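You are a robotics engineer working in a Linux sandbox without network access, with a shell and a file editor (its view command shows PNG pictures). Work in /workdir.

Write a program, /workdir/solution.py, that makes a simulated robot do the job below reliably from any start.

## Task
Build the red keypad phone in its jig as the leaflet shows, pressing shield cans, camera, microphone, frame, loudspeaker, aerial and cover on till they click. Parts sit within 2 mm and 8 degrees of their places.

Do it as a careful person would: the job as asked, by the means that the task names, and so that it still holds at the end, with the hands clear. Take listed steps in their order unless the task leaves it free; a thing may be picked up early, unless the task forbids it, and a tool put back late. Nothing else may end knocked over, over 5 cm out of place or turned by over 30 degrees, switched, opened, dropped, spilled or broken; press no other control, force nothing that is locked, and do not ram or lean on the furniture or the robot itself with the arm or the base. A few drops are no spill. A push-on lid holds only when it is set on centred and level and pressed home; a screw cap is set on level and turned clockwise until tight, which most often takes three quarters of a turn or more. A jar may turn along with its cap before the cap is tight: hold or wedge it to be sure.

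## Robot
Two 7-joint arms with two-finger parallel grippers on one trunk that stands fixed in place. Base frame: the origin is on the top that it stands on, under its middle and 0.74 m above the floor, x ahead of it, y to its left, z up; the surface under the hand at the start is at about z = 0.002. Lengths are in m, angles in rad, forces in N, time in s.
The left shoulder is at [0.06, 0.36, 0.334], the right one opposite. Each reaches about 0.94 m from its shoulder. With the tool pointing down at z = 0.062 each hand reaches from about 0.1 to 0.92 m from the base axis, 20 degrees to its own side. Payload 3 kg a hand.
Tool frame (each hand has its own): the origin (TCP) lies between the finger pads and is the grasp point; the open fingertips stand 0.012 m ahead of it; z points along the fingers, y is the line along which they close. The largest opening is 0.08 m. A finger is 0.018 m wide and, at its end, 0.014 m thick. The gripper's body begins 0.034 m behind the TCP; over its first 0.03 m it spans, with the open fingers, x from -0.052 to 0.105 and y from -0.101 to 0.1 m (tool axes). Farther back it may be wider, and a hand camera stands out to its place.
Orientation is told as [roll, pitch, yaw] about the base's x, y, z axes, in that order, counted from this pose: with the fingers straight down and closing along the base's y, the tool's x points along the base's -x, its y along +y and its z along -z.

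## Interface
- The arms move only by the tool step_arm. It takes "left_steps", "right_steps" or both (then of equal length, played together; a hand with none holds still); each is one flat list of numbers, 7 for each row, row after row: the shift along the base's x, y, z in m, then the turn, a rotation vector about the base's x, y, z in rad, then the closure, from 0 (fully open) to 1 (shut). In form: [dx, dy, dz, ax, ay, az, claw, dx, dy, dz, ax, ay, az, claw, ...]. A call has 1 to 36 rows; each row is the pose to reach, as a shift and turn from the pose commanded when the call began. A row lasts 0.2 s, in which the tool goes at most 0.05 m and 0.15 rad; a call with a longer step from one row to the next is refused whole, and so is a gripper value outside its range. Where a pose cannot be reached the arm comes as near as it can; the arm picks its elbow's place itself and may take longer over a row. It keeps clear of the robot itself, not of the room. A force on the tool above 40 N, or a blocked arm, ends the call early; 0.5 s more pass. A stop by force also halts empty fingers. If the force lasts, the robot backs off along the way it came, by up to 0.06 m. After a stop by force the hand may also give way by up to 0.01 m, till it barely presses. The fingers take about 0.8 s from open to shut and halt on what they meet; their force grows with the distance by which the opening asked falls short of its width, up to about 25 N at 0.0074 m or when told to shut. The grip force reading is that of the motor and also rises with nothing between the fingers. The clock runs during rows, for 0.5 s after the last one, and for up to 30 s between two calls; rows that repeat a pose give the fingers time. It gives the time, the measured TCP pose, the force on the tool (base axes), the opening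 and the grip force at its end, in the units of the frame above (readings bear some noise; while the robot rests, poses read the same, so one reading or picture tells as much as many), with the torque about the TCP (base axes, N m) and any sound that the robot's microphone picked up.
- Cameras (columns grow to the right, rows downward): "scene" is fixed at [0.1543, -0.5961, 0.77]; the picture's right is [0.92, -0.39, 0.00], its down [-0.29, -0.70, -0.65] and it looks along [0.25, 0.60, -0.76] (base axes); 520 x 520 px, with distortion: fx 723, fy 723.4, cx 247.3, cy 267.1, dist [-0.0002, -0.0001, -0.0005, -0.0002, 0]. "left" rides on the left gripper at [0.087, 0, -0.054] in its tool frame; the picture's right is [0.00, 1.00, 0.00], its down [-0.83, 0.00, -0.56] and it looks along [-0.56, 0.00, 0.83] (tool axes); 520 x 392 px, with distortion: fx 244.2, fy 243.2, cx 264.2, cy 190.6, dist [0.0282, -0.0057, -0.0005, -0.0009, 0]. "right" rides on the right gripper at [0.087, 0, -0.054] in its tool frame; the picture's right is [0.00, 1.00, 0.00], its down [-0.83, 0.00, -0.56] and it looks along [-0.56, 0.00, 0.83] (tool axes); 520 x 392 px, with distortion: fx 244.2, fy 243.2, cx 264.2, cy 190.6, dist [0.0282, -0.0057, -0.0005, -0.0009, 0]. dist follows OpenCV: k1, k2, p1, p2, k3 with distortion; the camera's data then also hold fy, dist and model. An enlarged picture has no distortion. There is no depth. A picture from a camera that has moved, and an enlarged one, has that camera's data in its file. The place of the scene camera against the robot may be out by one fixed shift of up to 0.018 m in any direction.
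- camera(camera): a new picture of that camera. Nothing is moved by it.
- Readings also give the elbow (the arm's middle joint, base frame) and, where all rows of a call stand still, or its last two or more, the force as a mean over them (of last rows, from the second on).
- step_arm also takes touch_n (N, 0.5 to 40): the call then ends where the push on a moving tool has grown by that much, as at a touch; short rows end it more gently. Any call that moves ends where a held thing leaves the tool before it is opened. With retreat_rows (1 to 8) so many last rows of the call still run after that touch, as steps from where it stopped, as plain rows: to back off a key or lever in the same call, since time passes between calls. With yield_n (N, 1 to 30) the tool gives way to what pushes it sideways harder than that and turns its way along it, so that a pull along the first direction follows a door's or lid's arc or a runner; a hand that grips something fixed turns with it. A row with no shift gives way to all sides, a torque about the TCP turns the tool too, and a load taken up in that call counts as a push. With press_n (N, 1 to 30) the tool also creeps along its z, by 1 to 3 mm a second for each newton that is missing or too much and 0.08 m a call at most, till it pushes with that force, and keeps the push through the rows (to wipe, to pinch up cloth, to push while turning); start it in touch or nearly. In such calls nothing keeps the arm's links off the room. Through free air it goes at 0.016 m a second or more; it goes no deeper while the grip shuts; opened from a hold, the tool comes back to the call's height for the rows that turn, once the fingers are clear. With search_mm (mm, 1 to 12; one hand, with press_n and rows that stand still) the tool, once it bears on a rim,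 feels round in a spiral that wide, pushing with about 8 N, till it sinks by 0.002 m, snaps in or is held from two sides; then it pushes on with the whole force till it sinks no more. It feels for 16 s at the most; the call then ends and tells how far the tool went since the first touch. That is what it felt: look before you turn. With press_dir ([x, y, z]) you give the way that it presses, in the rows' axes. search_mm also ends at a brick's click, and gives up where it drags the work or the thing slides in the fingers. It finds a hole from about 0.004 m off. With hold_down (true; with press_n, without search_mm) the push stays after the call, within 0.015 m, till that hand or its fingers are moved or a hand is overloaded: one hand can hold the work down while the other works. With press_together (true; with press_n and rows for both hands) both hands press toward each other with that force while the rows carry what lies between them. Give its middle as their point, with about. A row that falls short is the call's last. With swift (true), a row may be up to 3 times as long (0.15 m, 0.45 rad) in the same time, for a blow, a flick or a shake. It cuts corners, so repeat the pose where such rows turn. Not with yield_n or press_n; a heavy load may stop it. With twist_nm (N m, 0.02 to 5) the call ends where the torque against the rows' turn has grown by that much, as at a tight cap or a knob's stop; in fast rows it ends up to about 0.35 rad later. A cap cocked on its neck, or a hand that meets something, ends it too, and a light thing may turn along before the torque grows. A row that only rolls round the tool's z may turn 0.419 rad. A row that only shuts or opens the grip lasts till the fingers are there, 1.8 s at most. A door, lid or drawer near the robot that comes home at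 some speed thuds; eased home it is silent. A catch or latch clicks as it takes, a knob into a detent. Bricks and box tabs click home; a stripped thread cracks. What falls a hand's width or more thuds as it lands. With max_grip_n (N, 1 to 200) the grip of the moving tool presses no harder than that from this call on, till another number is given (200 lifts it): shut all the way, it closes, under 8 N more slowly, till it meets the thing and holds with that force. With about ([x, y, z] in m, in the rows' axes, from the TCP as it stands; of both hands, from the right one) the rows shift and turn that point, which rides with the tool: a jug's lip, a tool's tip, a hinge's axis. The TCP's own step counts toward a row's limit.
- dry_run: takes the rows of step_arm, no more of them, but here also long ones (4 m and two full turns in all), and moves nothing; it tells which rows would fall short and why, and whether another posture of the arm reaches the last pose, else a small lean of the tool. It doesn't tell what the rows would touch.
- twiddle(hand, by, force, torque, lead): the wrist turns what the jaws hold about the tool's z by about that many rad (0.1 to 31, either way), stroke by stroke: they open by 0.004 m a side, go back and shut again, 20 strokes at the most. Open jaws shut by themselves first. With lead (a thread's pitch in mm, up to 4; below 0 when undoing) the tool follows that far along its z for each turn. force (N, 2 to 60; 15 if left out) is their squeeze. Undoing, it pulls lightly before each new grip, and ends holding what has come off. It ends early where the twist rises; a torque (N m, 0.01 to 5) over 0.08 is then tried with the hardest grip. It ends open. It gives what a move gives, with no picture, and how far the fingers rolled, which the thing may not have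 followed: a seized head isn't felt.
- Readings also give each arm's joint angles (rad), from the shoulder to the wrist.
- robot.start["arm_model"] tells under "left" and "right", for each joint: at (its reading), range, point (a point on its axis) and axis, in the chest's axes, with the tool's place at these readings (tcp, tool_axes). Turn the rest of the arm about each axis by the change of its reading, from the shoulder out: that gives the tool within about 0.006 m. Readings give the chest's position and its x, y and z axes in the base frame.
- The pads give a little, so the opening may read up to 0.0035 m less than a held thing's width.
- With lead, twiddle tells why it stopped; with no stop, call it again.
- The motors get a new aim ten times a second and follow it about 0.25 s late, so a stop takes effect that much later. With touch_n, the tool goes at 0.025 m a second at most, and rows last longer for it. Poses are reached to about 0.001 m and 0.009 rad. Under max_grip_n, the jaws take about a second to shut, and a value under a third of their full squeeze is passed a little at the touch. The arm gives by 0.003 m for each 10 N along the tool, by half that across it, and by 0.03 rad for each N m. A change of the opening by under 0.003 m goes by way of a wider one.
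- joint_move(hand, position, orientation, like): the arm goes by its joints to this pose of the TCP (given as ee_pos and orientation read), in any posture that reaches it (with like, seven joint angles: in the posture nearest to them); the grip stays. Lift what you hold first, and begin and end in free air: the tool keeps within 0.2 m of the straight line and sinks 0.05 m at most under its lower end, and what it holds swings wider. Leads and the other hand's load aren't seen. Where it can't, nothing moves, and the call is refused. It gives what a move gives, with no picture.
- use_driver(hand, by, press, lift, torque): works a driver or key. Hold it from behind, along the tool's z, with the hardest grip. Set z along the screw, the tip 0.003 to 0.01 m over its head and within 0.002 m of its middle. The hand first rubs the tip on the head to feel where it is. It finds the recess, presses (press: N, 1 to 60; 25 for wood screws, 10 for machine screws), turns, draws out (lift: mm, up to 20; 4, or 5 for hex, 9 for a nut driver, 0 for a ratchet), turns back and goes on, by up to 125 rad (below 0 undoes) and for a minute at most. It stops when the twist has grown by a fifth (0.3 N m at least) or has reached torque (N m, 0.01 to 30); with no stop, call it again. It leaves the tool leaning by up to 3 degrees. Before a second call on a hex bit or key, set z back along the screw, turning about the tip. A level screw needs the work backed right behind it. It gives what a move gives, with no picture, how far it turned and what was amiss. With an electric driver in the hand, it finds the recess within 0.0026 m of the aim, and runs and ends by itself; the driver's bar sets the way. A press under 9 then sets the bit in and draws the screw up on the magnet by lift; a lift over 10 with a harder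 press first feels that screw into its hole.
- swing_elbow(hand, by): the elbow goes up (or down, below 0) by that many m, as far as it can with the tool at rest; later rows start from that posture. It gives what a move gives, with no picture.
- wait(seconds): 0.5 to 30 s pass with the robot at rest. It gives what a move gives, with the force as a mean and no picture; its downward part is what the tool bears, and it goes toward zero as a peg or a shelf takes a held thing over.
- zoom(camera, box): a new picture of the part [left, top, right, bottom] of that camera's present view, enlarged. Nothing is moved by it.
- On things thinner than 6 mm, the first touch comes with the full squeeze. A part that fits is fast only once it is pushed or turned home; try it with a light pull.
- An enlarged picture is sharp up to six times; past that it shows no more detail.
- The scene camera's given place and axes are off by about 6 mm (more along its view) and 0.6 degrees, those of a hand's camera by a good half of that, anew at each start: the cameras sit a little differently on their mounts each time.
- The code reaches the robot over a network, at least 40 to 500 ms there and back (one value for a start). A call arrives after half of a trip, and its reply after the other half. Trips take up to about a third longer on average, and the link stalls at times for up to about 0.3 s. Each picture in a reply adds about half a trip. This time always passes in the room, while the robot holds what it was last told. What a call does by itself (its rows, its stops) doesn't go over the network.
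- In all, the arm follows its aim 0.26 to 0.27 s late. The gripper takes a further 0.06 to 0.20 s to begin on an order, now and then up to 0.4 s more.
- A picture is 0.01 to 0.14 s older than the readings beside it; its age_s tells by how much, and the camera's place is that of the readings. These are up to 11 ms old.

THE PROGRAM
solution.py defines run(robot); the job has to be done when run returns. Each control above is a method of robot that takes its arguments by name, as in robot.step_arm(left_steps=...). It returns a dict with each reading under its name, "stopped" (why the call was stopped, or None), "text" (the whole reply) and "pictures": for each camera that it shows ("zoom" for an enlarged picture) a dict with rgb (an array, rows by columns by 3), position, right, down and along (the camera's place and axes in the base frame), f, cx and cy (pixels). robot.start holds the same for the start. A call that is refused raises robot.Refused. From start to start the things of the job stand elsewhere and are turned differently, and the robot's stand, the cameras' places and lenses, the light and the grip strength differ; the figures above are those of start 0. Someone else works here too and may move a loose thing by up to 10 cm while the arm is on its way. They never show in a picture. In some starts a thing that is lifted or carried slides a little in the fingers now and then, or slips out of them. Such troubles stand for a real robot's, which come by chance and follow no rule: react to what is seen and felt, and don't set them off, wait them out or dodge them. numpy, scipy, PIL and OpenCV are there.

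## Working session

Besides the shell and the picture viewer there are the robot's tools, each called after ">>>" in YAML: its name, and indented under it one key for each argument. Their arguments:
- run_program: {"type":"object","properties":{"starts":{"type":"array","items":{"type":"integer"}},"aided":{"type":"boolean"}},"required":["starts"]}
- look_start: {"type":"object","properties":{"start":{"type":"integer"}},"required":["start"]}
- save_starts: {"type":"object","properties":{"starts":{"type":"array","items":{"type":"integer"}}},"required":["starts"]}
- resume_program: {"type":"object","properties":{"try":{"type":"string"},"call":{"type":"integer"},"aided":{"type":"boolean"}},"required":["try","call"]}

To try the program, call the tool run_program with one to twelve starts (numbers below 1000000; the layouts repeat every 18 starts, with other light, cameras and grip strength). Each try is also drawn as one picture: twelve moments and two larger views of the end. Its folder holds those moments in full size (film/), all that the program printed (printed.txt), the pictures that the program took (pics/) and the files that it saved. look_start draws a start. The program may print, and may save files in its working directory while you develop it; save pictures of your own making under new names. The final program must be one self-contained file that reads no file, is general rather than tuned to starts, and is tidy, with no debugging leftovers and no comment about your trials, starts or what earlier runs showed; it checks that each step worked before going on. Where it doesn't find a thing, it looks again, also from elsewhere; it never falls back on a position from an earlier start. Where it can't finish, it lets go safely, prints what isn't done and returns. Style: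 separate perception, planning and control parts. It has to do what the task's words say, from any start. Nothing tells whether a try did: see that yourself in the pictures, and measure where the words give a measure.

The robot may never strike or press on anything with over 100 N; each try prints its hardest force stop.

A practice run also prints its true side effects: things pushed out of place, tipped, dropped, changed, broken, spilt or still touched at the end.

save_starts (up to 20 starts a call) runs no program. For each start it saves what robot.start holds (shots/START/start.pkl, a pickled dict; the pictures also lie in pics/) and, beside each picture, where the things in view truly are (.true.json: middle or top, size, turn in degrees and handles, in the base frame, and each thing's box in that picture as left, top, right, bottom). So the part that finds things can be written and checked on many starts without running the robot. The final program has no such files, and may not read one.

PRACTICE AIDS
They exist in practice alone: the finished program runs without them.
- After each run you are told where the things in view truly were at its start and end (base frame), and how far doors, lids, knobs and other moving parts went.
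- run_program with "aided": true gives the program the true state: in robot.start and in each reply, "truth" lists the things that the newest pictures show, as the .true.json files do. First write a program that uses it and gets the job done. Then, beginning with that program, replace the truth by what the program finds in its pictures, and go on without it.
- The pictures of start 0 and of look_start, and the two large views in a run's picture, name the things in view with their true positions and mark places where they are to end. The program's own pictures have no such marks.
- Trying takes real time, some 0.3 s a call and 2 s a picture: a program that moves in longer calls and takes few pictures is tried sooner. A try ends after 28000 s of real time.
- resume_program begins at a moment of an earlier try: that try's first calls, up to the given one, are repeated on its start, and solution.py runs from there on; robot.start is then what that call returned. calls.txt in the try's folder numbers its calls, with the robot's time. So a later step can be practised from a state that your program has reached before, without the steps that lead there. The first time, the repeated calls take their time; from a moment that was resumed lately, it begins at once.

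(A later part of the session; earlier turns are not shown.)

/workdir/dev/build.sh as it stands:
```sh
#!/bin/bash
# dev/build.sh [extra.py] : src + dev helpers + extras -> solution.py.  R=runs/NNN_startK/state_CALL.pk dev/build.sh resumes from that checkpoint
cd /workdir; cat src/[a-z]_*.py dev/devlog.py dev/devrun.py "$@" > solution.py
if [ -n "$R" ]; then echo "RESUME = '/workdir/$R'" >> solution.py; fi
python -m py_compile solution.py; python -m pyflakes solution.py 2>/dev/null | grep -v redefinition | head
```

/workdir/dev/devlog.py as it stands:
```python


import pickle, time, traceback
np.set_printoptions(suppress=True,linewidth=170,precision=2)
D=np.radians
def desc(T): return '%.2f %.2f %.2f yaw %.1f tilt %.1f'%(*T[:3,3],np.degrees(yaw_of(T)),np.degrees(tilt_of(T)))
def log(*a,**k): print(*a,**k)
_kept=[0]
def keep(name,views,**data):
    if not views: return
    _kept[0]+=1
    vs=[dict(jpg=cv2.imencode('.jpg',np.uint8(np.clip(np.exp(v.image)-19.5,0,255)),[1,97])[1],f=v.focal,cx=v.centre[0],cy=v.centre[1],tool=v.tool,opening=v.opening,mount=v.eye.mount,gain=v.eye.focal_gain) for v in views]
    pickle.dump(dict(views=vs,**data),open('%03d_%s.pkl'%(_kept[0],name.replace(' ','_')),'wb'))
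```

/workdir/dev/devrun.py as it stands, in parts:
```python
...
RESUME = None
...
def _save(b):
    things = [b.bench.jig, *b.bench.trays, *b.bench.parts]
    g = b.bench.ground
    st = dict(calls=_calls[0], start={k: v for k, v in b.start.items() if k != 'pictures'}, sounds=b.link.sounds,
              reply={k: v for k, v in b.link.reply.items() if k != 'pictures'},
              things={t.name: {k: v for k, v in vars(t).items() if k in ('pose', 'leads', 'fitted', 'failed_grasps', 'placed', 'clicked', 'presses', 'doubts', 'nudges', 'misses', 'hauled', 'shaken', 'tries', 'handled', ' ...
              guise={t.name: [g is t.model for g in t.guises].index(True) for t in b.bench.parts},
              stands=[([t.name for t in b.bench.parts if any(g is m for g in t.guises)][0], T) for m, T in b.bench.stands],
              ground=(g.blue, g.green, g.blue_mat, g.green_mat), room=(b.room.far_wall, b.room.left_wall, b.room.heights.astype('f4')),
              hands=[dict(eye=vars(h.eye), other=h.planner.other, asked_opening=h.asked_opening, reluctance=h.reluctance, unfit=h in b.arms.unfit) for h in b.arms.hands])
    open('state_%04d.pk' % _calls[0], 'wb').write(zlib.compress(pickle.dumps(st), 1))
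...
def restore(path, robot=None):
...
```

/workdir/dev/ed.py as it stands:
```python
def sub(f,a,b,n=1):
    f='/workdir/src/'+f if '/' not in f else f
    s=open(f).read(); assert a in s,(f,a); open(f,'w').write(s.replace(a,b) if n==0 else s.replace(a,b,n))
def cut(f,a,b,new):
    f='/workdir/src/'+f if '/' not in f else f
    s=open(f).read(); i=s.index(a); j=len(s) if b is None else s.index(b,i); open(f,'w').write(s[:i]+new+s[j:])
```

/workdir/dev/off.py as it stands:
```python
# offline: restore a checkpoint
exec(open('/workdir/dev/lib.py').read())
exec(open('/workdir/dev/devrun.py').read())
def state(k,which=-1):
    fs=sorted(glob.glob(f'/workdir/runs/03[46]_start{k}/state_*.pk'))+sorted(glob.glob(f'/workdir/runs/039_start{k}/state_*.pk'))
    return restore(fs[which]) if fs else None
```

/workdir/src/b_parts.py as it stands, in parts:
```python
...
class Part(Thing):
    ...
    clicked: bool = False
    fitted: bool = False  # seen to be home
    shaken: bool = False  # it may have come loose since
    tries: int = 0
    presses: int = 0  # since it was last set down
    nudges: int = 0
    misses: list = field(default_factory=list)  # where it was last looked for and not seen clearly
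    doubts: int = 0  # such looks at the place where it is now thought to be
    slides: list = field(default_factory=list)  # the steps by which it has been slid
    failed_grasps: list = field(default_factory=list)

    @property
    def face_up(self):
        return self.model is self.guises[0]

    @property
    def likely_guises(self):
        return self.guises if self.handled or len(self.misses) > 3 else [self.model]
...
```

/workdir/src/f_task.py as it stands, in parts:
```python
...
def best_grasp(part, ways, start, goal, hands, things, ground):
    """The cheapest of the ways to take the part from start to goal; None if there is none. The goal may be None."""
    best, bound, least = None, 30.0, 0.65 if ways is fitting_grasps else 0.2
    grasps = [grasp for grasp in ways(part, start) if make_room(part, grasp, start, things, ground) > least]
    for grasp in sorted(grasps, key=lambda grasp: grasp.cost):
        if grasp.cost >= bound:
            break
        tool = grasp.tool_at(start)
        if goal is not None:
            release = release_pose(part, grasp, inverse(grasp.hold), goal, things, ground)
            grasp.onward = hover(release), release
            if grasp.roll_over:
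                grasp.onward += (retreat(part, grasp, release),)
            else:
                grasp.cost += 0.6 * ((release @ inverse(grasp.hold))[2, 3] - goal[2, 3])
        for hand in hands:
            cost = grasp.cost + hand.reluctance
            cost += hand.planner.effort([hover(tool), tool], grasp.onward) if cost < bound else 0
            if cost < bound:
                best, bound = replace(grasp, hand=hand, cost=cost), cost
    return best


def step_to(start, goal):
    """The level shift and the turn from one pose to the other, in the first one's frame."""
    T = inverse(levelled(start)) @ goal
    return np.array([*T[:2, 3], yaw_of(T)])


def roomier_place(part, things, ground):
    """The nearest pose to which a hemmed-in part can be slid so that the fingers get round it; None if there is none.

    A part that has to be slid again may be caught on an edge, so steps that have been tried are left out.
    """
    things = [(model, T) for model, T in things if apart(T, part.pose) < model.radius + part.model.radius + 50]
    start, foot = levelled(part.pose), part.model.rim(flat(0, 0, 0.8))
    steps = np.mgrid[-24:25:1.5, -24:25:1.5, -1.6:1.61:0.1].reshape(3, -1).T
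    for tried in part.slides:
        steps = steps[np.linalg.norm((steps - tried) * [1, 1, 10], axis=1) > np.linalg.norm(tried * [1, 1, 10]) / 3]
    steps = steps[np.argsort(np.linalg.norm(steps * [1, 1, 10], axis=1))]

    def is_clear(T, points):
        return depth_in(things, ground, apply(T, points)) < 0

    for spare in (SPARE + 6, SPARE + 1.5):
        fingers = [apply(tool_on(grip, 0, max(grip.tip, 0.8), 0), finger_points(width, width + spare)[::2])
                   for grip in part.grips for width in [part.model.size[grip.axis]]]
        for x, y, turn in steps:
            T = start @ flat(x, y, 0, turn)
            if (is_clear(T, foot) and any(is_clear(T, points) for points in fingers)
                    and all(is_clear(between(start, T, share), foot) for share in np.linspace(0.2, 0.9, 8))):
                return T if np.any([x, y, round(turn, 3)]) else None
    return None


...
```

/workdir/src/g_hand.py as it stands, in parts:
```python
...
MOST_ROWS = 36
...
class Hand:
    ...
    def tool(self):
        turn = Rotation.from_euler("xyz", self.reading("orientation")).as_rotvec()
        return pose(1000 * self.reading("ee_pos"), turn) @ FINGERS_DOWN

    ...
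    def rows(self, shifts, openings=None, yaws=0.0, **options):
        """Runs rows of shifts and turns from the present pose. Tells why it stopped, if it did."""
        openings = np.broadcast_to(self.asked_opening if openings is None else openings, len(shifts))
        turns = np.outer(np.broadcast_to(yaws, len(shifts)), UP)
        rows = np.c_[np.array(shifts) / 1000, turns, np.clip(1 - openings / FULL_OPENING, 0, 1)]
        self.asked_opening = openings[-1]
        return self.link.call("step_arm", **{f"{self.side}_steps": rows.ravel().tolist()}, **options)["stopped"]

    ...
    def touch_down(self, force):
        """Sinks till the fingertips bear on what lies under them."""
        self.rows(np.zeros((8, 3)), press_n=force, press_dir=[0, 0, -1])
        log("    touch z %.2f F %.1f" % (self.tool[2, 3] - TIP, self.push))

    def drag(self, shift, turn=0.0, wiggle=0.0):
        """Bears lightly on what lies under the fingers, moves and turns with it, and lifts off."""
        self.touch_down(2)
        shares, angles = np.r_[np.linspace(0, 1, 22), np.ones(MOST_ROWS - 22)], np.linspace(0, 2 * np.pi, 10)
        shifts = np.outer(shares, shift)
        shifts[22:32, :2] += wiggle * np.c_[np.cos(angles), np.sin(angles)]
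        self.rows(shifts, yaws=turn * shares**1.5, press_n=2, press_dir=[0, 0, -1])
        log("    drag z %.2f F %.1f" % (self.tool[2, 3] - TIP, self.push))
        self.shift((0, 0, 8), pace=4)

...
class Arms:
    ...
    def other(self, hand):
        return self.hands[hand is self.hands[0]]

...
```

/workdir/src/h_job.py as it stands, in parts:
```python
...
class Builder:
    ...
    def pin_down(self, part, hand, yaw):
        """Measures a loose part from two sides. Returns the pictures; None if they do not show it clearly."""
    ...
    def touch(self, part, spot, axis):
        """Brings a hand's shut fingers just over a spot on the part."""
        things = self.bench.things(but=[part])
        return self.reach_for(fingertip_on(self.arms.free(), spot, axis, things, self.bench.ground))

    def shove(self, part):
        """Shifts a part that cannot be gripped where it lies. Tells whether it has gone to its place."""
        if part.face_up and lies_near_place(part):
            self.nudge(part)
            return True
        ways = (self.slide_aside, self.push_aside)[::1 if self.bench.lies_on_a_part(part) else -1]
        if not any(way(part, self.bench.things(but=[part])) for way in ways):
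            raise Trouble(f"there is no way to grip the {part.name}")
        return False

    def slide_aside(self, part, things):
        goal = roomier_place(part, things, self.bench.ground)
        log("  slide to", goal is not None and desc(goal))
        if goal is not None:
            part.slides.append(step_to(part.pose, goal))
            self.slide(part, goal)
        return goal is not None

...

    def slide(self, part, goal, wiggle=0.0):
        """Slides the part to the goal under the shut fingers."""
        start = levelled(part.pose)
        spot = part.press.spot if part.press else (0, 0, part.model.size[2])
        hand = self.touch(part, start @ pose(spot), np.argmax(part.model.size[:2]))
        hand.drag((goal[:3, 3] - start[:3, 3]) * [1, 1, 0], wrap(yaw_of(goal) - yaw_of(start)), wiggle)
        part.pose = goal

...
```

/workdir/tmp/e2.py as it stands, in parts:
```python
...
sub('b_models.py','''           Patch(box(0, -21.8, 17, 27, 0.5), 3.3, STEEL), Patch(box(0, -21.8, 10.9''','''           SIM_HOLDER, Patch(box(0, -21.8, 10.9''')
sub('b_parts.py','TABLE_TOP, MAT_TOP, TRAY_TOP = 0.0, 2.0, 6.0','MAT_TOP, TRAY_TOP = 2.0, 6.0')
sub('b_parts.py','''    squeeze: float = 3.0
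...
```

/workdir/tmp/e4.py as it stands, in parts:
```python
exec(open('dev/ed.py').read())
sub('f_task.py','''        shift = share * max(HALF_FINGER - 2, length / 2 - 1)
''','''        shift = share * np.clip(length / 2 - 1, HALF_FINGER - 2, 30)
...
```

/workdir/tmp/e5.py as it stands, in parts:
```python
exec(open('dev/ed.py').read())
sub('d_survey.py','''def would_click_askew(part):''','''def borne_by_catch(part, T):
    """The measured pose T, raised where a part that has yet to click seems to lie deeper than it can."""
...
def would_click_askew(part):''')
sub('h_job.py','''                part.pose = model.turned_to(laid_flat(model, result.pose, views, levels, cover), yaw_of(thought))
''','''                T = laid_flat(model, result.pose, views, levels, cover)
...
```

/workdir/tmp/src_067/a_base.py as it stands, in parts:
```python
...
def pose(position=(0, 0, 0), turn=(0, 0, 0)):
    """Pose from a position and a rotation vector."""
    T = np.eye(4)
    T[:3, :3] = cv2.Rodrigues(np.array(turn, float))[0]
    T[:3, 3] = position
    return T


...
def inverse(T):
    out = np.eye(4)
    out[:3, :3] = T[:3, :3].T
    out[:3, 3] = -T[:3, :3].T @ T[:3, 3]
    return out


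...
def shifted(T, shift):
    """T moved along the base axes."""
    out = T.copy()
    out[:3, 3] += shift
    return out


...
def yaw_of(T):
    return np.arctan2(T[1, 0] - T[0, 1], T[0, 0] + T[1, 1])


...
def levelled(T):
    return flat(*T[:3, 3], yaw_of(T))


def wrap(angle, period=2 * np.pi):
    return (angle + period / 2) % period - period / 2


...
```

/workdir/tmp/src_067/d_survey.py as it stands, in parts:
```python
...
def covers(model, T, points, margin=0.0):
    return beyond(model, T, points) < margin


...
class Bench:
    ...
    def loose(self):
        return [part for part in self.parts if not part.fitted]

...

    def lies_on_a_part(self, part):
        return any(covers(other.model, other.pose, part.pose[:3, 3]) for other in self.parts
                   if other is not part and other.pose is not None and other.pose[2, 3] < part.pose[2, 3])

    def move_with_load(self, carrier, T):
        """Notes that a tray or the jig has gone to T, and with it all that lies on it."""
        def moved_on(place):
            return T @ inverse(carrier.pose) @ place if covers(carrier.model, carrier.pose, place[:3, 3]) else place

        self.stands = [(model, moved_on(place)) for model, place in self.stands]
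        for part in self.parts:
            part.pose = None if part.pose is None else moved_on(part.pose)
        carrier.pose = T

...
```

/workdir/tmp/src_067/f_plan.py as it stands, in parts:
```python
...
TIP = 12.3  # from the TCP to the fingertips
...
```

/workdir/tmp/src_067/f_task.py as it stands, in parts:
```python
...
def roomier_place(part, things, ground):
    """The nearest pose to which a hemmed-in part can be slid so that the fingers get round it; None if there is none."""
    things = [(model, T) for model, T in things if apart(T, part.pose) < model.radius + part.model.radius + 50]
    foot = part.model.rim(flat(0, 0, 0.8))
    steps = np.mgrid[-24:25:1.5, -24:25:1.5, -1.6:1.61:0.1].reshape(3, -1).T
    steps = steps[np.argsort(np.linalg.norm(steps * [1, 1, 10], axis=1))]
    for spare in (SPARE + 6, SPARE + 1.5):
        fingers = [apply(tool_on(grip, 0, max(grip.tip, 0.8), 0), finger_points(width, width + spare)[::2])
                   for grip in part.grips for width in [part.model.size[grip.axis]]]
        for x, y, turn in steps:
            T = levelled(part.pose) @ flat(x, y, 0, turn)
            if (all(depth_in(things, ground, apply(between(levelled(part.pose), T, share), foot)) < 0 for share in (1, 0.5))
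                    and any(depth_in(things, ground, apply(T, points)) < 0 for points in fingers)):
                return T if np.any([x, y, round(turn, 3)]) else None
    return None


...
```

>>> resume_program:
  try: "067_start29"
  call: 693
  aided: true

```text
start 29: the program ran to its end; ended at 1196 s after 138 calls; force stops 0; side effects: none; picture: runs/068_start29/film.png
truly, at the start (base frame, m): front shell middle [0.484, 0.356, 0.006], turned -133.0 degrees; keypad middle [0.239, 0.184, 0.015], turned -103.0 degrees; display middle [0.261, 0.26, 0.015], turned -110.0 degrees; earpiece middle [0.318, -0.105, 0.015], turned -112.0 degrees; circuit board middle [0.284, 0.339, 0.015], turned -104.0 degrees; sim card middle [0.184, -0.184, 0.013], turned -112.0 degrees; phone battery middle [0.416, -0.224, 0.006], turned 123.0 degrees; large shield can middle [0.356, 0.06, 0.013], turned 72.0 degrees; small shield can middle [0.282, -0.192, 0.012], turned -112.0 degrees; inner frame middle [0.427, 0.101, 0.005], turned 8.0 degrees; round loudspeaker middle [0.259, -0.126, 0.016], turned -112.0 degrees; aerial middle [0.208, -0.125, 0.015], turned -112.0 degrees; back cover middle [0.445, -0.062, 0.008], turned -14.0 degrees; leaflet middle [0.637, 0.04, 0.135], turned -92.0 degrees; clamp knob middle [0.365, -0.35, 0.014], turned -90.0 degrees; pillar middle [0.395, -0.445, 0.086], turned -90.0 degrees
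truly, at the end (base frame, m): front shell middle [0.315, 0.02, 0.016], turned -90.0 degrees; circuit board middle [0.315, 0.02, 0.019], turned -90.0 degrees; sim card middle [0.184, -0.184, 0.013], turned -112.0 degrees; phone battery middle [0.416, -0.224, 0.006], turned 123.0 degrees; large shield can middle [0.423, 0.155, 0.007], turned 5.0 degrees; small shield can middle [0.344, 0.006, 0.02], turned -90.0 degrees; inner frame middle [0.423, 0.179, 0.005], turned 7.0 degrees; round loudspeaker middle [0.259, -0.126, 0.016], turned -112.0 degrees; aerial middle [0.208, -0.125, 0.015], turned -112.0 degrees; back cover middle [0.445, -0.062, 0.008], turned -14.0 degrees; pillar middle [0.395, -0.445, 0.086], turned -90.0 degrees; gooseneck light middle [0.335, -0.454, 0.048], turned -90.0 degrees; gooseneck light middle [0.275, -0.454, 0.048], turned -90.0 degrees; microscope base middle [0.345, -0.595, 0.019], turned -90.0 degrees; peg rack middle [0.335, -0.445, 0.013], turned -90.0 degrees; microscope head middle [0.315, -0.735, 0.054], turned -6.0 degrees
4 0.64 -0.15 0.00 yaw -0.1 tilt 0.0
   neighbour inner frame 0.49 2.06 6.07 -0.00 yaw 0.1 tilt 0.0
    guise 0 0.73 sup 0.88 like 0.96 marks 0.92 corner 0.97 E 1.00 cred 1.0 424.82 142.50 5.54 yaw -166.8 tilt 0.7 
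    guise 1 0.74 sup 0.87 like 0.96 marks 0.35 corner 0.97 E 0.59 cred 0.8 424.92 142.54 5.48 yaw -166.8 tilt 0.8 
   found guise 0 424.82 142.50 5.54 yaw -166.8 tilt 0.7 sup 0.88 like 0.96 | true [425 142   7] yaw 13.0 tilt 0
  plan large shield can 425.07 142.61 5.80 yaw -166.8 tilt 0.0 aside None
  slide to 420.78 147.76 5.80 yaw -166.8 tilt 0.0
    touch z 8.20 F 2.5
    drag z 8.30 F 2.3
 -- try large shield can true [421 147   7] yaw 13.0 tilt 0 call 799 real 690
  plan large shield can 420.78 147.76 5.80 yaw -166.8 tilt 0.0 direct ('left', 1, 'cost 1.9 open 25 turn 0', '-5.00 0.00 12.80 yaw 0.0 tilt 0.0')
   steep 0.73 0.28 0.79 0.00 yaw -0.1 tilt 0.0
   neighbour inner frame 0.49 -3.09 4.53 -0.00 yaw -0.0 tilt 0.0
    guise 0 0.75 sup 0.83 like 0.97 marks 0.85 corner 0.97 E 0.90 cred 1.0 420.72 147.10 5.94 yaw -166.9 tilt 0.5 
    guise 1 0.76 sup 0.82 like 0.97 marks 0.35 corner 0.97 E 0.57 cred 0.8 420.78 147.14 5.83 yaw -166.9 tilt 0.5 
   found guise 0 420.72 147.10 5.94 yaw -166.9 tilt 0.5 sup 0.83 like 0.97 | true [421 147   7] yaw 13.0 tilt 0
  plan large shield can 420.60 147.24 5.80 yaw -166.8 tilt 0.0 aside None
  slide to 419.58 151.62 5.80 yaw -172.6 tilt 0.0
    touch z 8.00 F 0.4
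    drag z 8.10 F 3.0
 -- try large shield can true [420 151   7] yaw 9.0 tilt 0 call 814 real 727
  plan large shield can 419.58 151.62 5.80 yaw -172.6 tilt 0.0 direct ('left', 1, 'cost 1.4 open 25 turn 0', '0.00 0.00 12.80 yaw 0.0 tilt 0.0')
   steep 0.76 0.16 0.36 0.00 yaw 1.6 tilt 0.0
   neighbour inner frame 0.48 -0.14 3.80 -0.00 yaw -0.5 tilt 0.0
    guise 0 0.78 sup 0.87 like 0.97 marks 0.91 corner 0.99 E 1.04 cred 1.0 419.53 151.31 5.90 yaw -171.0 tilt 0.5 
    guise 1 0.78 sup 0.86 like 0.97 marks 0.35 corner 0.99 E 0.62 cred 0.8 419.61 151.33 5.82 yaw -170.9 tilt 0.6 
   found guise 0 419.53 151.31 5.90 yaw -171.0 tilt 0.5 sup 0.87 like 0.97 | true [420 151   7] yaw 9.0 tilt 0
  plan large shield can 419.48 151.37 5.80 yaw -171.0 tilt 0.0 aside None
  slide to 423.22 156.51 5.80 yaw -176.7 tilt 0.0
    touch z 8.10 F 0.8
    drag z 8.30 F 3.3
true [423 155   7] yaw 5.0 tilt 0
Not fitted: large shield can, microphone, camera, inner frame, aerial, vibration motor, loudspeaker, SIM card, torch, earphone jack, battery, back cover
clock 1196.3
```

```bash
cd /workdir && grep -E "try |slide to|neighbour|plan .*aside|push" runs/068_start29/printed.txt | cut -c1-170; cat > tmp/t42.py <<'E'
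exec(open('dev/off.py').read())
for f in sorted(glob.glob('runs/068_start29/state_*.pk')):
    b=restore(f)
    P={p.name:p for p in b.bench.parts}
    can,fr=P['large shield can'],P['inner frame']
    print(f[-7:],desc(can.pose),'|',desc(fr.pose),'|',desc(inverse(fr.pose)@can.pose), np.round(can.slides[-1:],1))
E
python tmp/t42.py; ls runs/068_start29
```

```text
 -- try large shield can None call 693 real 450
   neighbour inner frame 0.42 -1.01 13.51 -0.00 yaw -0.2 tilt 0.0
  plan large shield can 424.74 77.83 5.80 yaw -173.4 tilt 0.0 aside None
  slide to 423.01 92.73 5.80 yaw -173.4 tilt 0.0
 -- try large shield can true [422  92   7] yaw 7.0 tilt 0 call 709 real 490
   neighbour inner frame 0.41 0.14 14.29 -0.00 yaw -0.0 tilt 0.0
  plan large shield can 422.61 92.34 5.80 yaw -173.2 tilt 0.0 aside None
  slide to 426.79 107.94 5.80 yaw -173.2 tilt 0.0
 -- try large shield can true [427 108   7] yaw 7.0 tilt 0 call 724 real 528
   neighbour inner frame 0.40 6.15 14.08 -0.00 yaw 0.1 tilt 0.0
  plan large shield can 427.17 107.64 5.80 yaw -173.1 tilt 0.0 aside None
  slide to 428.36 122.89 5.80 yaw -144.5 tilt 0.0
 -- try large shield can true [428 121   7] yaw 30.0 tilt 0 call 739 real 562
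  plan large shield can 428.36 122.89 5.80 yaw -144.5 tilt 0.0 aside ('left', 1, 'cost 12.1 open 26 turn 0', '-2.63 0.00 14.71 yaw 0.0 tilt 15.0')
   neighbour inner frame 0.33 -0.22 8.47 0.00 yaw 1.8 tilt 0.0
  plan large shield can 427.89 121.39 5.80 yaw -150.2 tilt 0.0 aside None
  slide to 426.02 130.69 5.80 yaw -167.4 tilt 0.0
 -- try large shield can true [426 130   7] yaw 16.0 tilt 0 call 754 real 598
   neighbour inner frame 0.56 1.10 6.39 -0.00 yaw -1.1 tilt 0.0
  plan large shield can 426.07 129.76 5.80 yaw -163.8 tilt 0.0 aside None
  slide to 423.97 136.96 5.80 yaw -169.5 tilt 0.0
 -- try large shield can true [424 136   7] yaw 13.0 tilt 0 call 769 real 631
   neighbour inner frame 0.49 -0.73 5.11 -0.00 yaw -0.8 tilt 0.0
  plan large shield can 423.94 135.94 5.80 yaw -166.8 tilt 0.0 aside None
  slide to 425.49 142.47 5.80 yaw -166.8 tilt 0.0
 -- try large shield can true [425 142   7] yaw 13.0 tilt 0 call 784 real 660
   neighbour inner frame 0.49 2.06 6.07 -0.00 yaw 0.1 tilt 0.0
  plan large shield can 425.07 142.61 5.80 yaw -166.8 tilt 0.0 aside None
  slide to 420.78 147.76 5.80 yaw -166.8 tilt 0.0
 -- try large shield can true [421 147   7] yaw 13.0 tilt 0 call 799 real 690
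   neighbour inner frame 0.49 -3.09 4.53 -0.00 yaw -0.0 tilt 0.0
  plan large shield can 420.60 147.24 5.80 yaw -166.8 tilt 0.0 aside None
  slide to 419.58 151.62 5.80 yaw -172.6 tilt 0.0
 -- try large shield can true [420 151   7] yaw 9.0 tilt 0 call 814 real 727
   neighbour inner frame 0.48 -0.14 3.80 -0.00 yaw -0.5 tilt 0.0
  plan large shield can 419.48 151.37 5.80 yaw -171.0 tilt 0.0 aside None
  slide to 423.22 156.51 5.80 yaw -176.7 tilt 0.0
0693.pk 424.13 79.11 5.80 yaw -173.3 tilt 0.0 | 426.59 99.84 2.00 yaw 8.2 tilt 0.0 | -5.40 -20.17 3.80 yaw 178.5 tilt 0.0 []
0709.pk 423.01 92.73 5.80 yaw -173.4 tilt 0.0 | 423.66 113.07 2.00 yaw 8.0 tilt 0.0 | -3.49 -20.05 3.80 yaw 178.6 tilt 0.0 [[  0. -15.   0.]]
0724.pk 426.79 107.94 5.80 yaw -173.2 tilt 0.0 | 421.80 127.24 2.00 yaw 8.0 tilt 0.0 | 2.25 -19.81 3.80 yaw 178.8 tilt 0.0 [[ -6. -15.   0.]]
0739.pk 428.36 122.89 5.80 yaw -144.5 tilt 0.0 | 425.92 142.05 2.00 yaw 8.2 tilt 0.0 | -0.30 -19.31 3.80 yaw -152.7 tilt 0.0 [[ -3.  -15.    0.5]]
0754.pk 426.02 130.69 5.80 yaw -167.4 tilt 0.0 | 424.51 150.40 2.00 yaw 10.0 tilt 0.0 | -1.93 -19.67 3.80 yaw -177.4 tilt 0.0 [[-3.  -9.  -0.3]]
0769.pk 423.97 136.96 5.80 yaw -169.5 tilt 0.0 | 424.49 156.88 2.00 yaw 8.9 tilt 0.0 | -3.58 -19.60 3.80 yaw -178.4 tilt 0.0 [[ 0.  -7.5 -0.1]]
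0784.pk 425.49 142.47 5.80 yaw -166.8 tilt 0.0 | 422.97 161.82 2.00 yaw 8.0 tilt 0.0 | -0.21 -19.51 3.80 yaw -174.8 tilt 0.0 [[-3. -6.  0.]]
0799.pk 420.78 147.76 5.80 yaw -166.8 tilt 0.0 | 424.17 168.12 2.00 yaw 8.2 tilt 0.0 | -6.25 -19.67 3.80 yaw -174.9 tilt 0.0 [[ 3. -6.  0.]]
0814.pk 419.58 151.62 5.80 yaw -172.6 tilt 0.0 | 420.47 172.17 2.00 yaw 8.1 tilt 0.0 | -3.79 -20.21 3.80 yaw 179.3 tilt 0.0 [[ 0.  -4.5 -0.1]]
001_found_large_shield_can.pkl
002_found_large_shield_can.pkl
003_found_large_shield_can.pkl
004_found_large_shield_can.pkl
005_found_large_shield_can.pkl
006_found_large_shield_can.pkl
007_found_large_shield_can.pkl
008_found_large_shield_can.pkl
009_found_large_shield_can.pkl
calls.txt
film
film.png
pics
printed.txt
solution.py
state_0693.pk
state_0709.pk
state_0724.pk
state_0739.pk
state_0754.pk
state_0769.pk
state_0784.pk
state_0799.pk
state_0814.pk
```

```bash
cd /workdir && cat > tmp/e1.py <<'E'
exec(open('dev/ed.py').read())
sub('b_parts.py','''    slides: list = field(default_factory=list)  # the steps by which it has been slid
''','')
cut('f_task.py','def step_to','def roomier_place','')
sub('f_task.py','''None if there is none.

    A part that has to be slid again may be caught on an edge, so steps that have been tried are left out.
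    """''','''None if there is none."""''')
sub('f_task.py','''    for tried in part.slides:
        steps = steps[np.linalg.norm((steps - tried) * [1, 1, 10], axis=1) > np.linalg.norm(tried * [1, 1, 10]) / 3]
''','')
sub('h_job.py','''            part.slides.append(step_to(part.pose, goal))
            self.slide(part, goal)
''','''            self.slide(part, goal, rock=not all(other.placed for other in self.bench.parts_under(part)))
''')
sub('h_job.py','''if self.bench.lies_on_a_part(part) else''','''if self.bench.parts_under(part) else''')
sub('h_job.py','''    def slide(self, part, goal, wiggle=0.0):''','''    def slide(self, part, goal, **manner):''')
sub('h_job.py','''wrap(yaw_of(goal) - yaw_of(start)), wiggle)''','''wrap(yaw_of(goal) - yaw_of(start)), **manner)''')
cut('d_survey.py','    def lies_on_a_part','    def move_with_load','''    def parts_under(self, part):
        return [other for other in self.parts if other is not part and other.pose is not None
                and other.pose[2, 3] < part.pose[2, 3] and covers(other.model, other.pose, part.pose[:3, 3])]

''')
cut('g_hand.py','    def drag(','        log("    drag','''    def drag(self, shift, turn=0.0, wiggle=0.0, rock=False):
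        """Bears lightly on what lies under the fingers, moves and turns with it, and lifts off.

        Rocked to and fro about the vertical, the thing slips on a loose support instead of taking that along.
        """
        self.touch_down(2)
        moving = 33 if rock else 22
        shares, angles = np.r_[np.linspace(0, 1, moving), np.ones(MOST_ROWS - moving)], np.linspace(0, 2 * np.pi, 10)
        shifts = np.outer(shares, shift)
        shifts[22:32, :2] += wiggle * np.c_[np.cos(angles), np.sin(angles)]
        yaws = turn * shares**1.5 + rock * (0.2 - 0.07 * abs(turn)) * np.sin(8 * np.pi * shares)
        self.rows(shifts, yaws=yaws, press_n=2, press_dir=[0, 0, -1])
''')
E
python tmp/e1.py; sed -i "s/, 'slides')/)/" dev/devrun.py; python - <<'E'
import numpy as np
for turn in (0,.5,1,1.6,-1.6,3.1):
    s=np.r_[np.linspace(0,1,33),np.ones(3)]
    y=turn*s**1.5+(0.2-0.07*abs(turn))*np.sin(8*np.pi*s)
    print(turn,np.abs(np.diff(y)).max())
E
R=runs/067_start29/state_0693.pk dev/build.sh dev/x2.py
```

```text
0 0.1414213562373097
0.5 0.13992604839897155
1 0.13843074056063354
1.6 0.1366363711546279
-1.6 0.13300418681137005
3.1 0.1491547210348947
```

>>> resume_program:
  try: "067_start29"
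  call: 693
  aided: true

```text
start 29: the program ran to its end; ended at 1203 s after 141 calls; force stops 0; side effects: none; picture: runs/069_start29/film.png
truly, at the start (base frame, m): front shell middle [0.484, 0.356, 0.006], turned -133.0 degrees; keypad middle [0.239, 0.184, 0.015], turned -103.0 degrees; display middle [0.261, 0.26, 0.015], turned -110.0 degrees; earpiece middle [0.318, -0.105, 0.015], turned -112.0 degrees; circuit board middle [0.284, 0.339, 0.015], turned -104.0 degrees; sim card middle [0.184, -0.184, 0.013], turned -112.0 degrees; phone battery middle [0.416, -0.224, 0.006], turned 123.0 degrees; large shield can middle [0.356, 0.06, 0.013], turned 72.0 degrees; small shield can middle [0.282, -0.192, 0.012], turned -112.0 degrees; inner frame middle [0.427, 0.101, 0.005], turned 8.0 degrees; round loudspeaker middle [0.259, -0.126, 0.016], turned -112.0 degrees; aerial middle [0.208, -0.125, 0.015], turned -112.0 degrees; back cover middle [0.445, -0.062, 0.008], turned -14.0 degrees; leaflet middle [0.637, 0.04, 0.135], turned -92.0 degrees; clamp knob middle [0.365, -0.35, 0.014], turned -90.0 degrees; pillar middle [0.395, -0.445, 0.086], turned -90.0 degrees
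truly, at the end (base frame, m): front shell middle [0.315, 0.02, 0.016], turned -90.0 degrees; circuit board middle [0.315, 0.02, 0.019], turned -90.0 degrees; sim card middle [0.184, -0.184, 0.013], turned -112.0 degrees; phone battery middle [0.416, -0.224, 0.006], turned 123.0 degrees; large shield can middle [0.437, 0.096, 0.007], turned 0.0 degrees; small shield can middle [0.344, 0.006, 0.02], turned -90.0 degrees; inner frame middle [0.427, 0.121, 0.005], turned 10.0 degrees; round loudspeaker middle [0.259, -0.126, 0.016], turned -112.0 degrees; aerial middle [0.208, -0.125, 0.015], turned -112.0 degrees; back cover middle [0.445, -0.062, 0.008], turned -14.0 degrees; pillar middle [0.395, -0.445, 0.086], turned -90.0 degrees; gooseneck light middle [0.335, -0.454, 0.048], turned -90.0 degrees; gooseneck light middle [0.275, -0.454, 0.048], turned -90.0 degrees; microscope base middle [0.345, -0.595, 0.019], turned -90.0 degrees; peg rack middle [0.335, -0.445, 0.013], turned -90.0 degrees; microscope head middle [0.315, -0.735, 0.054], turned -6.0 degrees
t 0.0')
   steep 0.79 -0.52 7.43 0.00 yaw -5.5 tilt 0.0
   neighbour inner frame 0.43 0.18 -0.34 -0.00 yaw -0.2 tilt 0.0
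    guise 0 0.79 sup 0.83 like 0.96 marks 0.87 corner 0.95 E 0.92 cred 1.0 434.06 91.92 5.89 yaw -179.8 tilt 0.3 
    guise 1 0.79 sup 0.82 like 0.96 marks 0.35 corner 0.95 E 0.56 cred 0.8 434.13 91.95 5.78 yaw -179.7 tilt 0.4 
   found guise 0 434.06 91.92 5.89 yaw -179.8 tilt 0.3 sup 0.83 like 0.96 | true [434  92   7] yaw 0.0 tilt 0
  plan large shield can 434.00 92.05 5.80 yaw -179.7 tilt 0.0 aside None
  slide to 430.97 98.03 5.80 yaw -174.0 tilt 0.0
    touch z 8.10 F 3.0
    drag z 8.10 F 3.0
 -- try large shield can true [434  93   7] yaw -3.0 tilt 0 call 802 real 277
  plan large shield can 430.97 98.03 5.80 yaw -174.0 tilt 0.0 direct ('left', 1, 'cost 1.9 open 25 turn 0', '5.00 0.00 12.80 yaw 0.0 tilt 0.0')
   steep 0.78 -2.17 5.60 0.00 yaw -8.8 tilt 0.0
   neighbour inner frame 0.43 -0.24 0.78 -0.00 yaw 0.2 tilt 0.0
    guise 0 0.78 sup 0.88 like 0.96 marks 0.93 corner 0.97 E 1.04 cred 1.0 433.74 92.73 5.86 yaw 177.3 tilt 0.5 
    guise 1 0.80 sup 0.86 like 0.97 marks 0.35 corner 0.97 E 0.62 cred 0.8 433.81 92.75 5.76 yaw 177.3 tilt 0.7 
   found guise 0 433.74 92.73 5.86 yaw 177.3 tilt 0.5 sup 0.88 like 0.96 | true [434  93   7] yaw -3.0 tilt 0
  plan large shield can 433.72 92.79 5.80 yaw 177.2 tilt 0.0 aside None
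  slide to 432.51 98.86 5.80 yaw -171.3 tilt 0.0
    touch z 8.00 F 2.2
    drag z 8.20 F 2.6
 -- try large shield can true [434  93   7] yaw -4.0 tilt 0 call 817 real 318
  plan large shield can 432.51 98.86 5.80 yaw -171.3 tilt 0.0 direct ('left', 1, 'cost 1.4 open 25 turn 0', '0.00 0.00 12.80 yaw 0.0 tilt 0.0')
   steep 0.74 -0.58 5.89 0.00 yaw -13.2 tilt 0.0
   neighbour inner frame 0.38 -1.11 0.66 -0.00 yaw 0.3 tilt 0.0
    guise 0 0.76 sup 0.87 like 0.95 marks 0.92 corner 0.94 E 0.97 cred 1.0 433.96 93.16 5.80 yaw 175.6 tilt 0.5 
    guise 1 0.75 sup 0.87 like 0.95 marks 0.35 corner 0.94 E 0.57 cred 0.8 434.04 93.16 5.71 yaw 175.7 tilt 0.7 
   found guise 0 433.96 93.16 5.80 yaw 175.6 tilt 0.5 sup 0.87 like 0.95 | true [434  93   7] yaw -4.0 tilt 0
  plan large shield can 433.99 93.22 5.80 yaw 175.5 tilt 0.0 aside None
  slide to 434.57 100.69 5.80 yaw -178.7 tilt 0.0
    touch z 8.10 F 3.1
    drag z 8.10 F 0.2
true [437  96   7] yaw 0.0 tilt 0
Not fitted: large shield can, microphone, camera, inner frame, aerial, vibration motor, loudspeaker, SIM card, torch, earphone jack, battery, back cover
clock 1202.6
```

```bash
cd /workdir && grep -E "try |slide to|neighbour|found|push" runs/069_start29/printed.txt | cut -c1-170; sed -i 's/068_/069_/; s/, np.round(can.slides\[-1:\],1)//' tmp/t42.py; python tmp/t42.py; ls runs/069_start29/pics | tail -5; sed -n '/def can_model/,/^def /p' src/b_models.py; cat tmp/t22.py
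```

```text
 -- try large shield can None call 693 real 2
   neighbour inner frame 0.40 -0.97 13.66 -0.00 yaw -0.1 tilt 0.0
   found guise 0 424.62 77.66 5.83 yaw -173.3 tilt 0.5 sup 0.90 like 0.96 | true [424  78   7] yaw 7.0 tilt 0
  slide to 418.42 92.12 5.80 yaw -173.3 tilt 0.0
 -- try large shield can true [424  80   7] yaw 5.0 tilt 0 call 709 real 44
   neighbour inner frame 0.40 0.13 0.36 -0.00 yaw -0.1 tilt 0.0
   found guise 0 424.32 80.00 6.03 yaw -174.5 tilt 0.5 sup 0.90 like 0.96 | true [424  80   7] yaw 5.0 tilt 0
  slide to 422.88 93.45 5.80 yaw -174.5 tilt 0.0
 -- try large shield can true [426  84   7] yaw 2.0 tilt 0 call 725 real 80
   neighbour inner frame 0.43 1.50 1.22 -0.00 yaw -0.3 tilt 0.0
   found guise 0 426.27 83.45 5.76 yaw -177.7 tilt 0.6 sup 0.84 like 0.95 | true [426  84   7] yaw 2.0 tilt 0
  slide to 425.86 95.55 5.80 yaw -177.7 tilt 0.0
 -- try large shield can true [430  85   7] yaw 0.0 tilt 0 call 741 real 116
   neighbour inner frame 0.43 1.91 0.43 -0.00 yaw 0.8 tilt 0.0
   found guise 0 430.39 84.88 5.91 yaw -179.9 tilt 0.5 sup 0.89 like 0.96 | true [430  85   7] yaw 0.0 tilt 0
  slide to 425.83 95.44 5.80 yaw -174.3 tilt 0.0
 -- try large shield can true [431  88   7] yaw 2.0 tilt 0 call 757 real 151
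   neighbour inner frame 0.45 -0.31 1.01 -0.00 yaw 0.2 tilt 0.0
   found guise 0 430.75 87.77 5.75 yaw -178.1 tilt 0.5 sup 0.82 like 0.96 | true [431  88   7] yaw 2.0 tilt 0
  slide to 430.51 96.93 5.80 yaw -172.3 tilt 0.0
 -- try large shield can true [433  90   7] yaw 0.0 tilt 0 call 772 real 190
   neighbour inner frame 0.45 1.54 1.24 -0.00 yaw 0.7 tilt 0.0
   found guise 0 432.76 90.14 5.86 yaw -179.9 tilt 0.7 sup 0.89 like 0.97 | true [433  90   7] yaw 0.0 tilt 0
  slide to 432.75 99.12 5.80 yaw -174.2 tilt 0.0
 -- try large shield can true [434  92   7] yaw 0.0 tilt 0 call 787 real 233
   neighbour inner frame 0.43 0.18 -0.34 -0.00 yaw -0.2 tilt 0.0
   found guise 0 434.06 91.92 5.89 yaw -179.8 tilt 0.3 sup 0.83 like 0.96 | true [434  92   7] yaw 0.0 tilt 0
  slide to 430.97 98.03 5.80 yaw -174.0 tilt 0.0
 -- try large shield can true [434  93   7] yaw -3.0 tilt 0 call 802 real 277
   neighbour inner frame 0.43 -0.24 0.78 -0.00 yaw 0.2 tilt 0.0
   found guise 0 433.74 92.73 5.86 yaw 177.3 tilt 0.5 sup 0.88 like 0.96 | true [434  93   7] yaw -3.0 tilt 0
  slide to 432.51 98.86 5.80 yaw -171.3 tilt 0.0
 -- try large shield can true [434  93   7] yaw -4.0 tilt 0 call 817 real 318
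   neighbour inner frame 0.38 -1.11 0.66 -0.00 yaw 0.3 tilt 0.0
   found guise 0 433.96 93.16 5.80 yaw 175.6 tilt 0.5 sup 0.87 like 0.95 | true [434  93   7] yaw -4.0 tilt 0
  slide to 434.57 100.69 5.80 yaw -178.7 tilt 0.0
0693.pk 424.13 79.11 5.80 yaw -173.3 tilt 0.0 | 426.59 99.84 2.00 yaw 8.2 tilt 0.0 | -5.40 -20.17 3.80 yaw 178.5 tilt 0.0
0709.pk 418.42 92.12 5.80 yaw -173.3 tilt 0.0 | 423.68 113.22 2.00 yaw 8.1 tilt 0.0 | -8.18 -20.15 3.80 yaw 178.6 tilt 0.0
0725.pk 422.88 93.45 5.80 yaw -174.5 tilt 0.0 | 423.75 113.59 2.00 yaw 7.9 tilt 0.0 | -3.65 -19.83 3.80 yaw 177.5 tilt 0.0
0741.pk 425.86 95.55 5.80 yaw -177.7 tilt 0.0 | 425.07 115.00 2.00 yaw 7.6 tilt 0.0 | -1.80 -19.38 3.80 yaw 174.7 tilt 0.0
0757.pk 425.83 95.44 5.80 yaw -174.3 tilt 0.0 | 426.91 115.68 2.00 yaw 8.4 tilt 0.0 | -4.03 -19.86 3.80 yaw 177.3 tilt 0.0
0772.pk 430.51 96.93 5.80 yaw -172.3 tilt 0.0 | 426.45 116.63 2.00 yaw 8.6 tilt 0.0 | 1.07 -20.09 3.80 yaw 179.1 tilt 0.0
0787.pk 432.75 99.12 5.80 yaw -174.2 tilt 0.0 | 427.79 118.09 2.00 yaw 9.3 tilt 0.0 | 1.85 -19.51 3.80 yaw 176.5 tilt 0.0
0802.pk 430.97 98.03 5.80 yaw -174.0 tilt 0.0 | 428.02 117.78 2.00 yaw 9.0 tilt 0.0 | -0.17 -19.96 3.80 yaw 177.0 tilt 0.0
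0817.pk 432.51 98.86 5.80 yaw -171.3 tilt 0.0 | 427.66 118.51 2.00 yaw 9.2 tilt 0.0 | 1.64 -20.18 3.80 yaw 179.4 tilt 0.0
880_zoom.png
881_zoom.json
881_zoom.png
884_zoom.json
884_zoom.png
def can_model(width, length, height):
    holes = [Patch(disc(sx * width / 4, sy * length / 4, 1.05), height, BLACK) for sx in (-1, 1) for sy in (-1, 1)]
    return Model([Patch(box(0, 0, width - 0.15, length - 0.15, 1.2), height - 0.2, STEEL, foot=0)] + holes, symmetry=2)


def microphone_model():
import sys; sys.path.insert(0,'/workdir/dev')
from lib import *
import glob
ims=[]
for f in sys.argv[2:]:
    d=kept(f)
    for i in eval(sys.argv[1]):
        im=rgb(d['views'][i],1).copy(); im=cv2.resize(im,(390,294),interpolation=cv2.INTER_AREA)
        cv2.putText(im,f.split('/')[-1][4:-4],(5,15),0,.5,(255,255,0),1); ims.append(im)
while len(ims)%4: ims.append(0*ims[0])
cv2.imwrite('/workdir/tmp/a.png',np.vstack([np.hstack(ims[i:i+4]) for i in range(0,len(ims),4)])[...,::-1])
```

```bash
cd /workdir && cat > dev/x6.py <<'E'
def run(robot):
    b = restore(RESUME, robot); p = b.bench.loose()[0]
    fr = [q for q in b.bench.parts if q.name == 'inner frame'][0]
    def see(tag):
        hand = b.arms.working
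        b.pin_down(p, hand, 0.0)
        log('##', tag, desc(inverse(fr.pose) @ p.pose), '| frame', desc(fr.pose))
    def go(tag, force, n, d, lean=0, lift=0):
        start = levelled(p.pose)
        hand = b.touch(p, start @ pose((0, 0, 2.4)), 0)
        hand.touch_down(force)
        shift = fr.pose[:3, 1] * d
        if lift:
            hand.rows([(0, 0, lift)] * 2); log('F', hand.push, hand.tool[2, 3] - TIP)
            hand.rows(np.outer(np.linspace(0, 1, n), shift))
        else:
            hand.rows(np.outer(np.linspace(0, 1, n), shift), press_n=force, press_dir=[0, 0, -1])
        log('F', hand.push, hand.tool[2, 3] - TIP)
        hand.shift((0, 0, 8), pace=4)
        p.pose = shifted(p.pose, shift)
        see(tag)
    see('start')
    go('1N slow', 1, 22, 6)
    go('1N fast', 1, 3, 6)
    go('lifted .15', 1, 10, 6, lift=0.15)
    go('lifted .3', 1, 10, 6, lift=0.3)
    go('5N', 5, 10, 6)
    go('back 2N', 2, 10, -3)
    go('2N', 2, 10, 6)
E
R=runs/067_start29/state_0693.pk dev/build.sh dev/x6.py
```

```text
(no output)
```

>>> resume_program:
  try: "067_start29"
  call: 693

```text
start 29: the program ran to its end; ended at 1054 s after 117 calls; force stops 0; side effects: none; picture: runs/070_start29/film.png
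truly, at the start (base frame, m): front shell middle [0.484, 0.356, 0.006], turned -133.0 degrees; keypad middle [0.239, 0.184, 0.015], turned -103.0 degrees; display middle [0.261, 0.26, 0.015], turned -110.0 degrees; earpiece middle [0.318, -0.105, 0.015], turned -112.0 degrees; circuit board middle [0.284, 0.339, 0.015], turned -104.0 degrees; sim card middle [0.184, -0.184, 0.013], turned -112.0 degrees; phone battery middle [0.416, -0.224, 0.006], turned 123.0 degrees; large shield can middle [0.356, 0.06, 0.013], turned 72.0 degrees; small shield can middle [0.282, -0.192, 0.012], turned -112.0 degrees; inner frame middle [0.427, 0.101, 0.005], turned 8.0 degrees; round loudspeaker middle [0.259, -0.126, 0.016], turned -112.0 degrees; aerial middle [0.208, -0.125, 0.015], turned -112.0 degrees; back cover middle [0.445, -0.062, 0.008], turned -14.0 degrees; leaflet middle [0.637, 0.04, 0.135], turned -92.0 degrees; clamp knob middle [0.365, -0.35, 0.014], turned -90.0 degrees; pillar middle [0.395, -0.445, 0.086], turned -90.0 degrees
truly, at the end (base frame, m): front shell middle [0.315, 0.02, 0.016], turned -90.0 degrees; circuit board middle [0.315, 0.02, 0.019], turned -90.0 degrees; sim card middle [0.184, -0.184, 0.013], turned -112.0 degrees; phone battery middle [0.416, -0.224, 0.006], turned 123.0 degrees; large shield can middle [0.419, 0.103, 0.007], turned 7.0 degrees; small shield can middle [0.344, 0.006, 0.02], turned -90.0 degrees; inner frame middle [0.419, 0.137, 0.005], turned 8.0 degrees; round loudspeaker middle [0.259, -0.126, 0.016], turned -112.0 degrees; aerial middle [0.208, -0.125, 0.015], turned -112.0 degrees; back cover middle [0.445, -0.062, 0.008], turned -14.0 degrees; ribbed parts mat middle [0.261, 0.26, 0.008], turned -106.0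 degrees; leaflet middle [0.637, 0.04, 0.135], turned -92.0 degrees; small parts mat middle [0.25, -0.148, 0.008], turned -112.0 degrees; pillar middle [0.395, -0.445, 0.086], turned -90.0 degrees; gooseneck light middle [0.335, -0.454, 0.048], turned -90.0 degrees; gooseneck light middle [0.275, -0.454, 0.048], turned -90.0 degrees
t 0.8 
    guise 1 0.79 sup 0.87 like 0.98 marks 0.35 corner 0.96 E 0.62 cred 0.8 422.31 89.61 5.26 yaw -173.5 tilt 0.9 
   found guise 0 422.31 89.62 5.44 yaw -173.5 tilt 0.8 sup 0.88 like 0.98 | None
## lifted .15 -4.00 -34.56 3.80 yaw 178.7 tilt 0.0 | frame 421.20 124.28 2.00 yaw 7.9 tilt 0.0
    touch z 8.00 F 0.2
F 1.2 7.9999999999999964
F -0.2 8.3
   steep 0.82 -0.02 4.04 0.00 yaw -0.0 tilt 0.0
   neighbour inner frame 0.45 -0.20 0.94 -0.00 yaw -0.1 tilt 0.0
    guise 0 0.82 sup 0.90 like 0.98 marks 0.91 corner 0.98 E 1.11 cred 1.0 421.74 91.40 5.38 yaw -173.6 tilt 0.8 
    guise 1 0.84 sup 0.90 like 0.98 marks 0.35 corner 0.98 E 0.68 cred 0.8 421.72 91.40 5.23 yaw -173.6 tilt 1.0 
   found guise 0 421.74 91.40 5.38 yaw -173.6 tilt 0.8 sup 0.90 like 0.98 | None
## lifted .3 -4.12 -33.56 3.80 yaw 178.7 tilt 0.0 | frame 420.87 125.18 2.00 yaw 7.8 tilt 0.0
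    touch z 8.30 F 6.0
F 4.6 8.2
   steep 0.79 0.22 -0.51 0.00 yaw 0.1 tilt 0.0
   neighbour inner frame 0.43 -0.34 6.54 -0.00 yaw 0.0 tilt 0.0
    guise 0 0.80 sup 0.86 like 0.98 marks 0.85 corner 0.98 E 0.99 cred 1.0 420.23 97.65 6.08 yaw -173.5 tilt 0.4 
    guise 1 0.81 sup 0.87 like 0.98 marks 0.35 corner 0.98 E 0.64 cred 0.8 420.23 97.63 5.90 yaw -173.5 tilt 0.5 
   found guise 0 420.23 97.65 6.08 yaw -173.5 tilt 0.4 sup 0.86 like 0.98 | None
## 5N -3.85 -33.93 3.80 yaw 178.7 tilt 0.0 | frame 419.65 131.62 2.00 yaw 7.8 tilt 0.0
    touch z 8.20 F 3.0
F 0.9 8.2
   steep 0.79 0.24 -2.51 0.00 yaw 0.1 tilt 0.0
   neighbour inner frame 0.49 -0.13 -0.82 -0.00 yaw 0.0 tilt 0.0
    guise 0 0.81 sup 0.91 like 0.99 marks 0.92 corner 0.99 E 1.13 cred 1.0 420.39 96.97 5.50 yaw -173.5 tilt 0.5 
    guise 1 0.82 sup 0.90 like 0.99 marks 0.35 corner 0.99 E 0.68 cred 0.8 420.36 96.96 5.35 yaw -173.4 tilt 0.6 
   found guise 0 420.39 96.97 5.50 yaw -173.5 tilt 0.5 sup 0.91 like 0.99 | None
## back 2N -4.16 -33.59 3.80 yaw 178.7 tilt 0.0 | frame 419.63 130.79 2.00 yaw 7.8 tilt 0.0
    touch z 8.10 F 1.3
F 2.4 8.2
   steep 0.78 -0.32 0.04 0.00 yaw 0.1 tilt 0.0
   neighbour inner frame 0.45 0.10 5.88 -0.00 yaw 0.0 tilt 0.0
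    guise 0 0.79 sup 0.91 like 0.98 marks 0.92 corner 0.97 E 1.07 cred 1.0 419.65 102.90 5.61 yaw -173.5 tilt 0.7 
    guise 1 0.80 sup 0.90 like 0.98 marks 0.35 corner 0.97 E 0.64 cred 0.8 419.63 102.89 5.47 yaw -173.4 tilt 0.8 
   found guise 0 419.65 102.90 5.61 yaw -173.5 tilt 0.7 sup 0.91 like 0.98 | None
## 2N -4.13 -33.46 3.80 yaw 178.7 tilt 0.0 | frame 418.93 136.62 2.00 yaw 7.9 tilt 0.0
```

```bash
cd /workdir && grep -E "^##|^F|touch" runs/070_start29/printed.txt
```

```text
## start -3.95 -35.33 3.80 yaw 178.6 tilt 0.0 | frame 423.35 113.25 2.00 yaw 8.0 tilt 0.0
    touch z 8.20 F 1.3
F 0.3 8.100000000000001
## 1N slow -3.46 -34.82 3.80 yaw 178.7 tilt 0.0 | frame 422.54 117.29 2.00 yaw 7.9 tilt 0.0
    touch z 8.20 F 0.5
F 0.9 7.9999999999999964
## 1N fast -3.59 -34.82 3.80 yaw 178.7 tilt 0.0 | frame 421.47 123.36 2.00 yaw 7.9 tilt 0.0
    touch z 8.10 F 0.3
F 0.1 8.100000000000001
F 0.9 8.3
## lifted .15 -4.00 -34.56 3.80 yaw 178.7 tilt 0.0 | frame 421.20 124.28 2.00 yaw 7.9 tilt 0.0
    touch z 8.00 F 0.2
F 1.2 7.9999999999999964
F -0.2 8.3
## lifted .3 -4.12 -33.56 3.80 yaw 178.7 tilt 0.0 | frame 420.87 125.18 2.00 yaw 7.8 tilt 0.0
    touch z 8.30 F 6.0
F 4.6 8.2
## 5N -3.85 -33.93 3.80 yaw 178.7 tilt 0.0 | frame 419.65 131.62 2.00 yaw 7.8 tilt 0.0
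    touch z 8.20 F 3.0
F 0.9 8.2
## back 2N -4.16 -33.59 3.80 yaw 178.7 tilt 0.0 | frame 419.63 130.79 2.00 yaw 7.8 tilt 0.0
    touch z 8.10 F 1.3
F 2.4 8.2
## 2N -4.13 -33.46 3.80 yaw 178.7 tilt 0.0 | frame 418.93 136.62 2.00 yaw 7.9 tilt 0.0
```

```bash
cd /workdir && cat > dev/x6.py <<'E'
def run(robot):
    b = restore(RESUME, robot); p = b.bench.loose()[0]
    fr = [q for q in b.bench.parts if q.name == 'inner frame'][0]
    def see(tag):
        hand = b.arms.working
        b.pin_down(p, hand, 0.0)
        log('##', tag, desc(inverse(fr.pose) @ p.pose), '| frame', desc(fr.pose))
    def go(A, cycles, d, force=2):
        start = levelled(p.pose)
        d = d if (inverse(fr.pose) @ p.pose)[1, 3] < -19 else -d
        hand = b.touch(p, start @ pose((0, 0, 2.4)), 0)
        hand.touch_down(force)
        shift = fr.pose[:3, 1] * d
        s = np.r_[np.linspace(0, 1, 33), 1, 1, 1]
        hand.rows(np.outer(s, shift), yaws=A * np.sin(2 * np.pi * cycles * s), press_n=force, press_dir=[0, 0, -1])
        hand.shift((0, 0, 8), pace=4)
        p.pose = shifted(p.pose, shift / 2)
        see((A, cycles, d, force))
    see('start')
    go(.2, 1, 12)
    go(.3, 1, 12)
    go(.3, .5, 12)
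    go(.12, 1, 12)
    go(.2, 1, 12, 5)
    go(.45, .5, 12)
    go(.2, 2, 12, 5)
E
R=runs/067_start29/state_0693.pk dev/build.sh dev/x6.py
```

```text
(no output)
```

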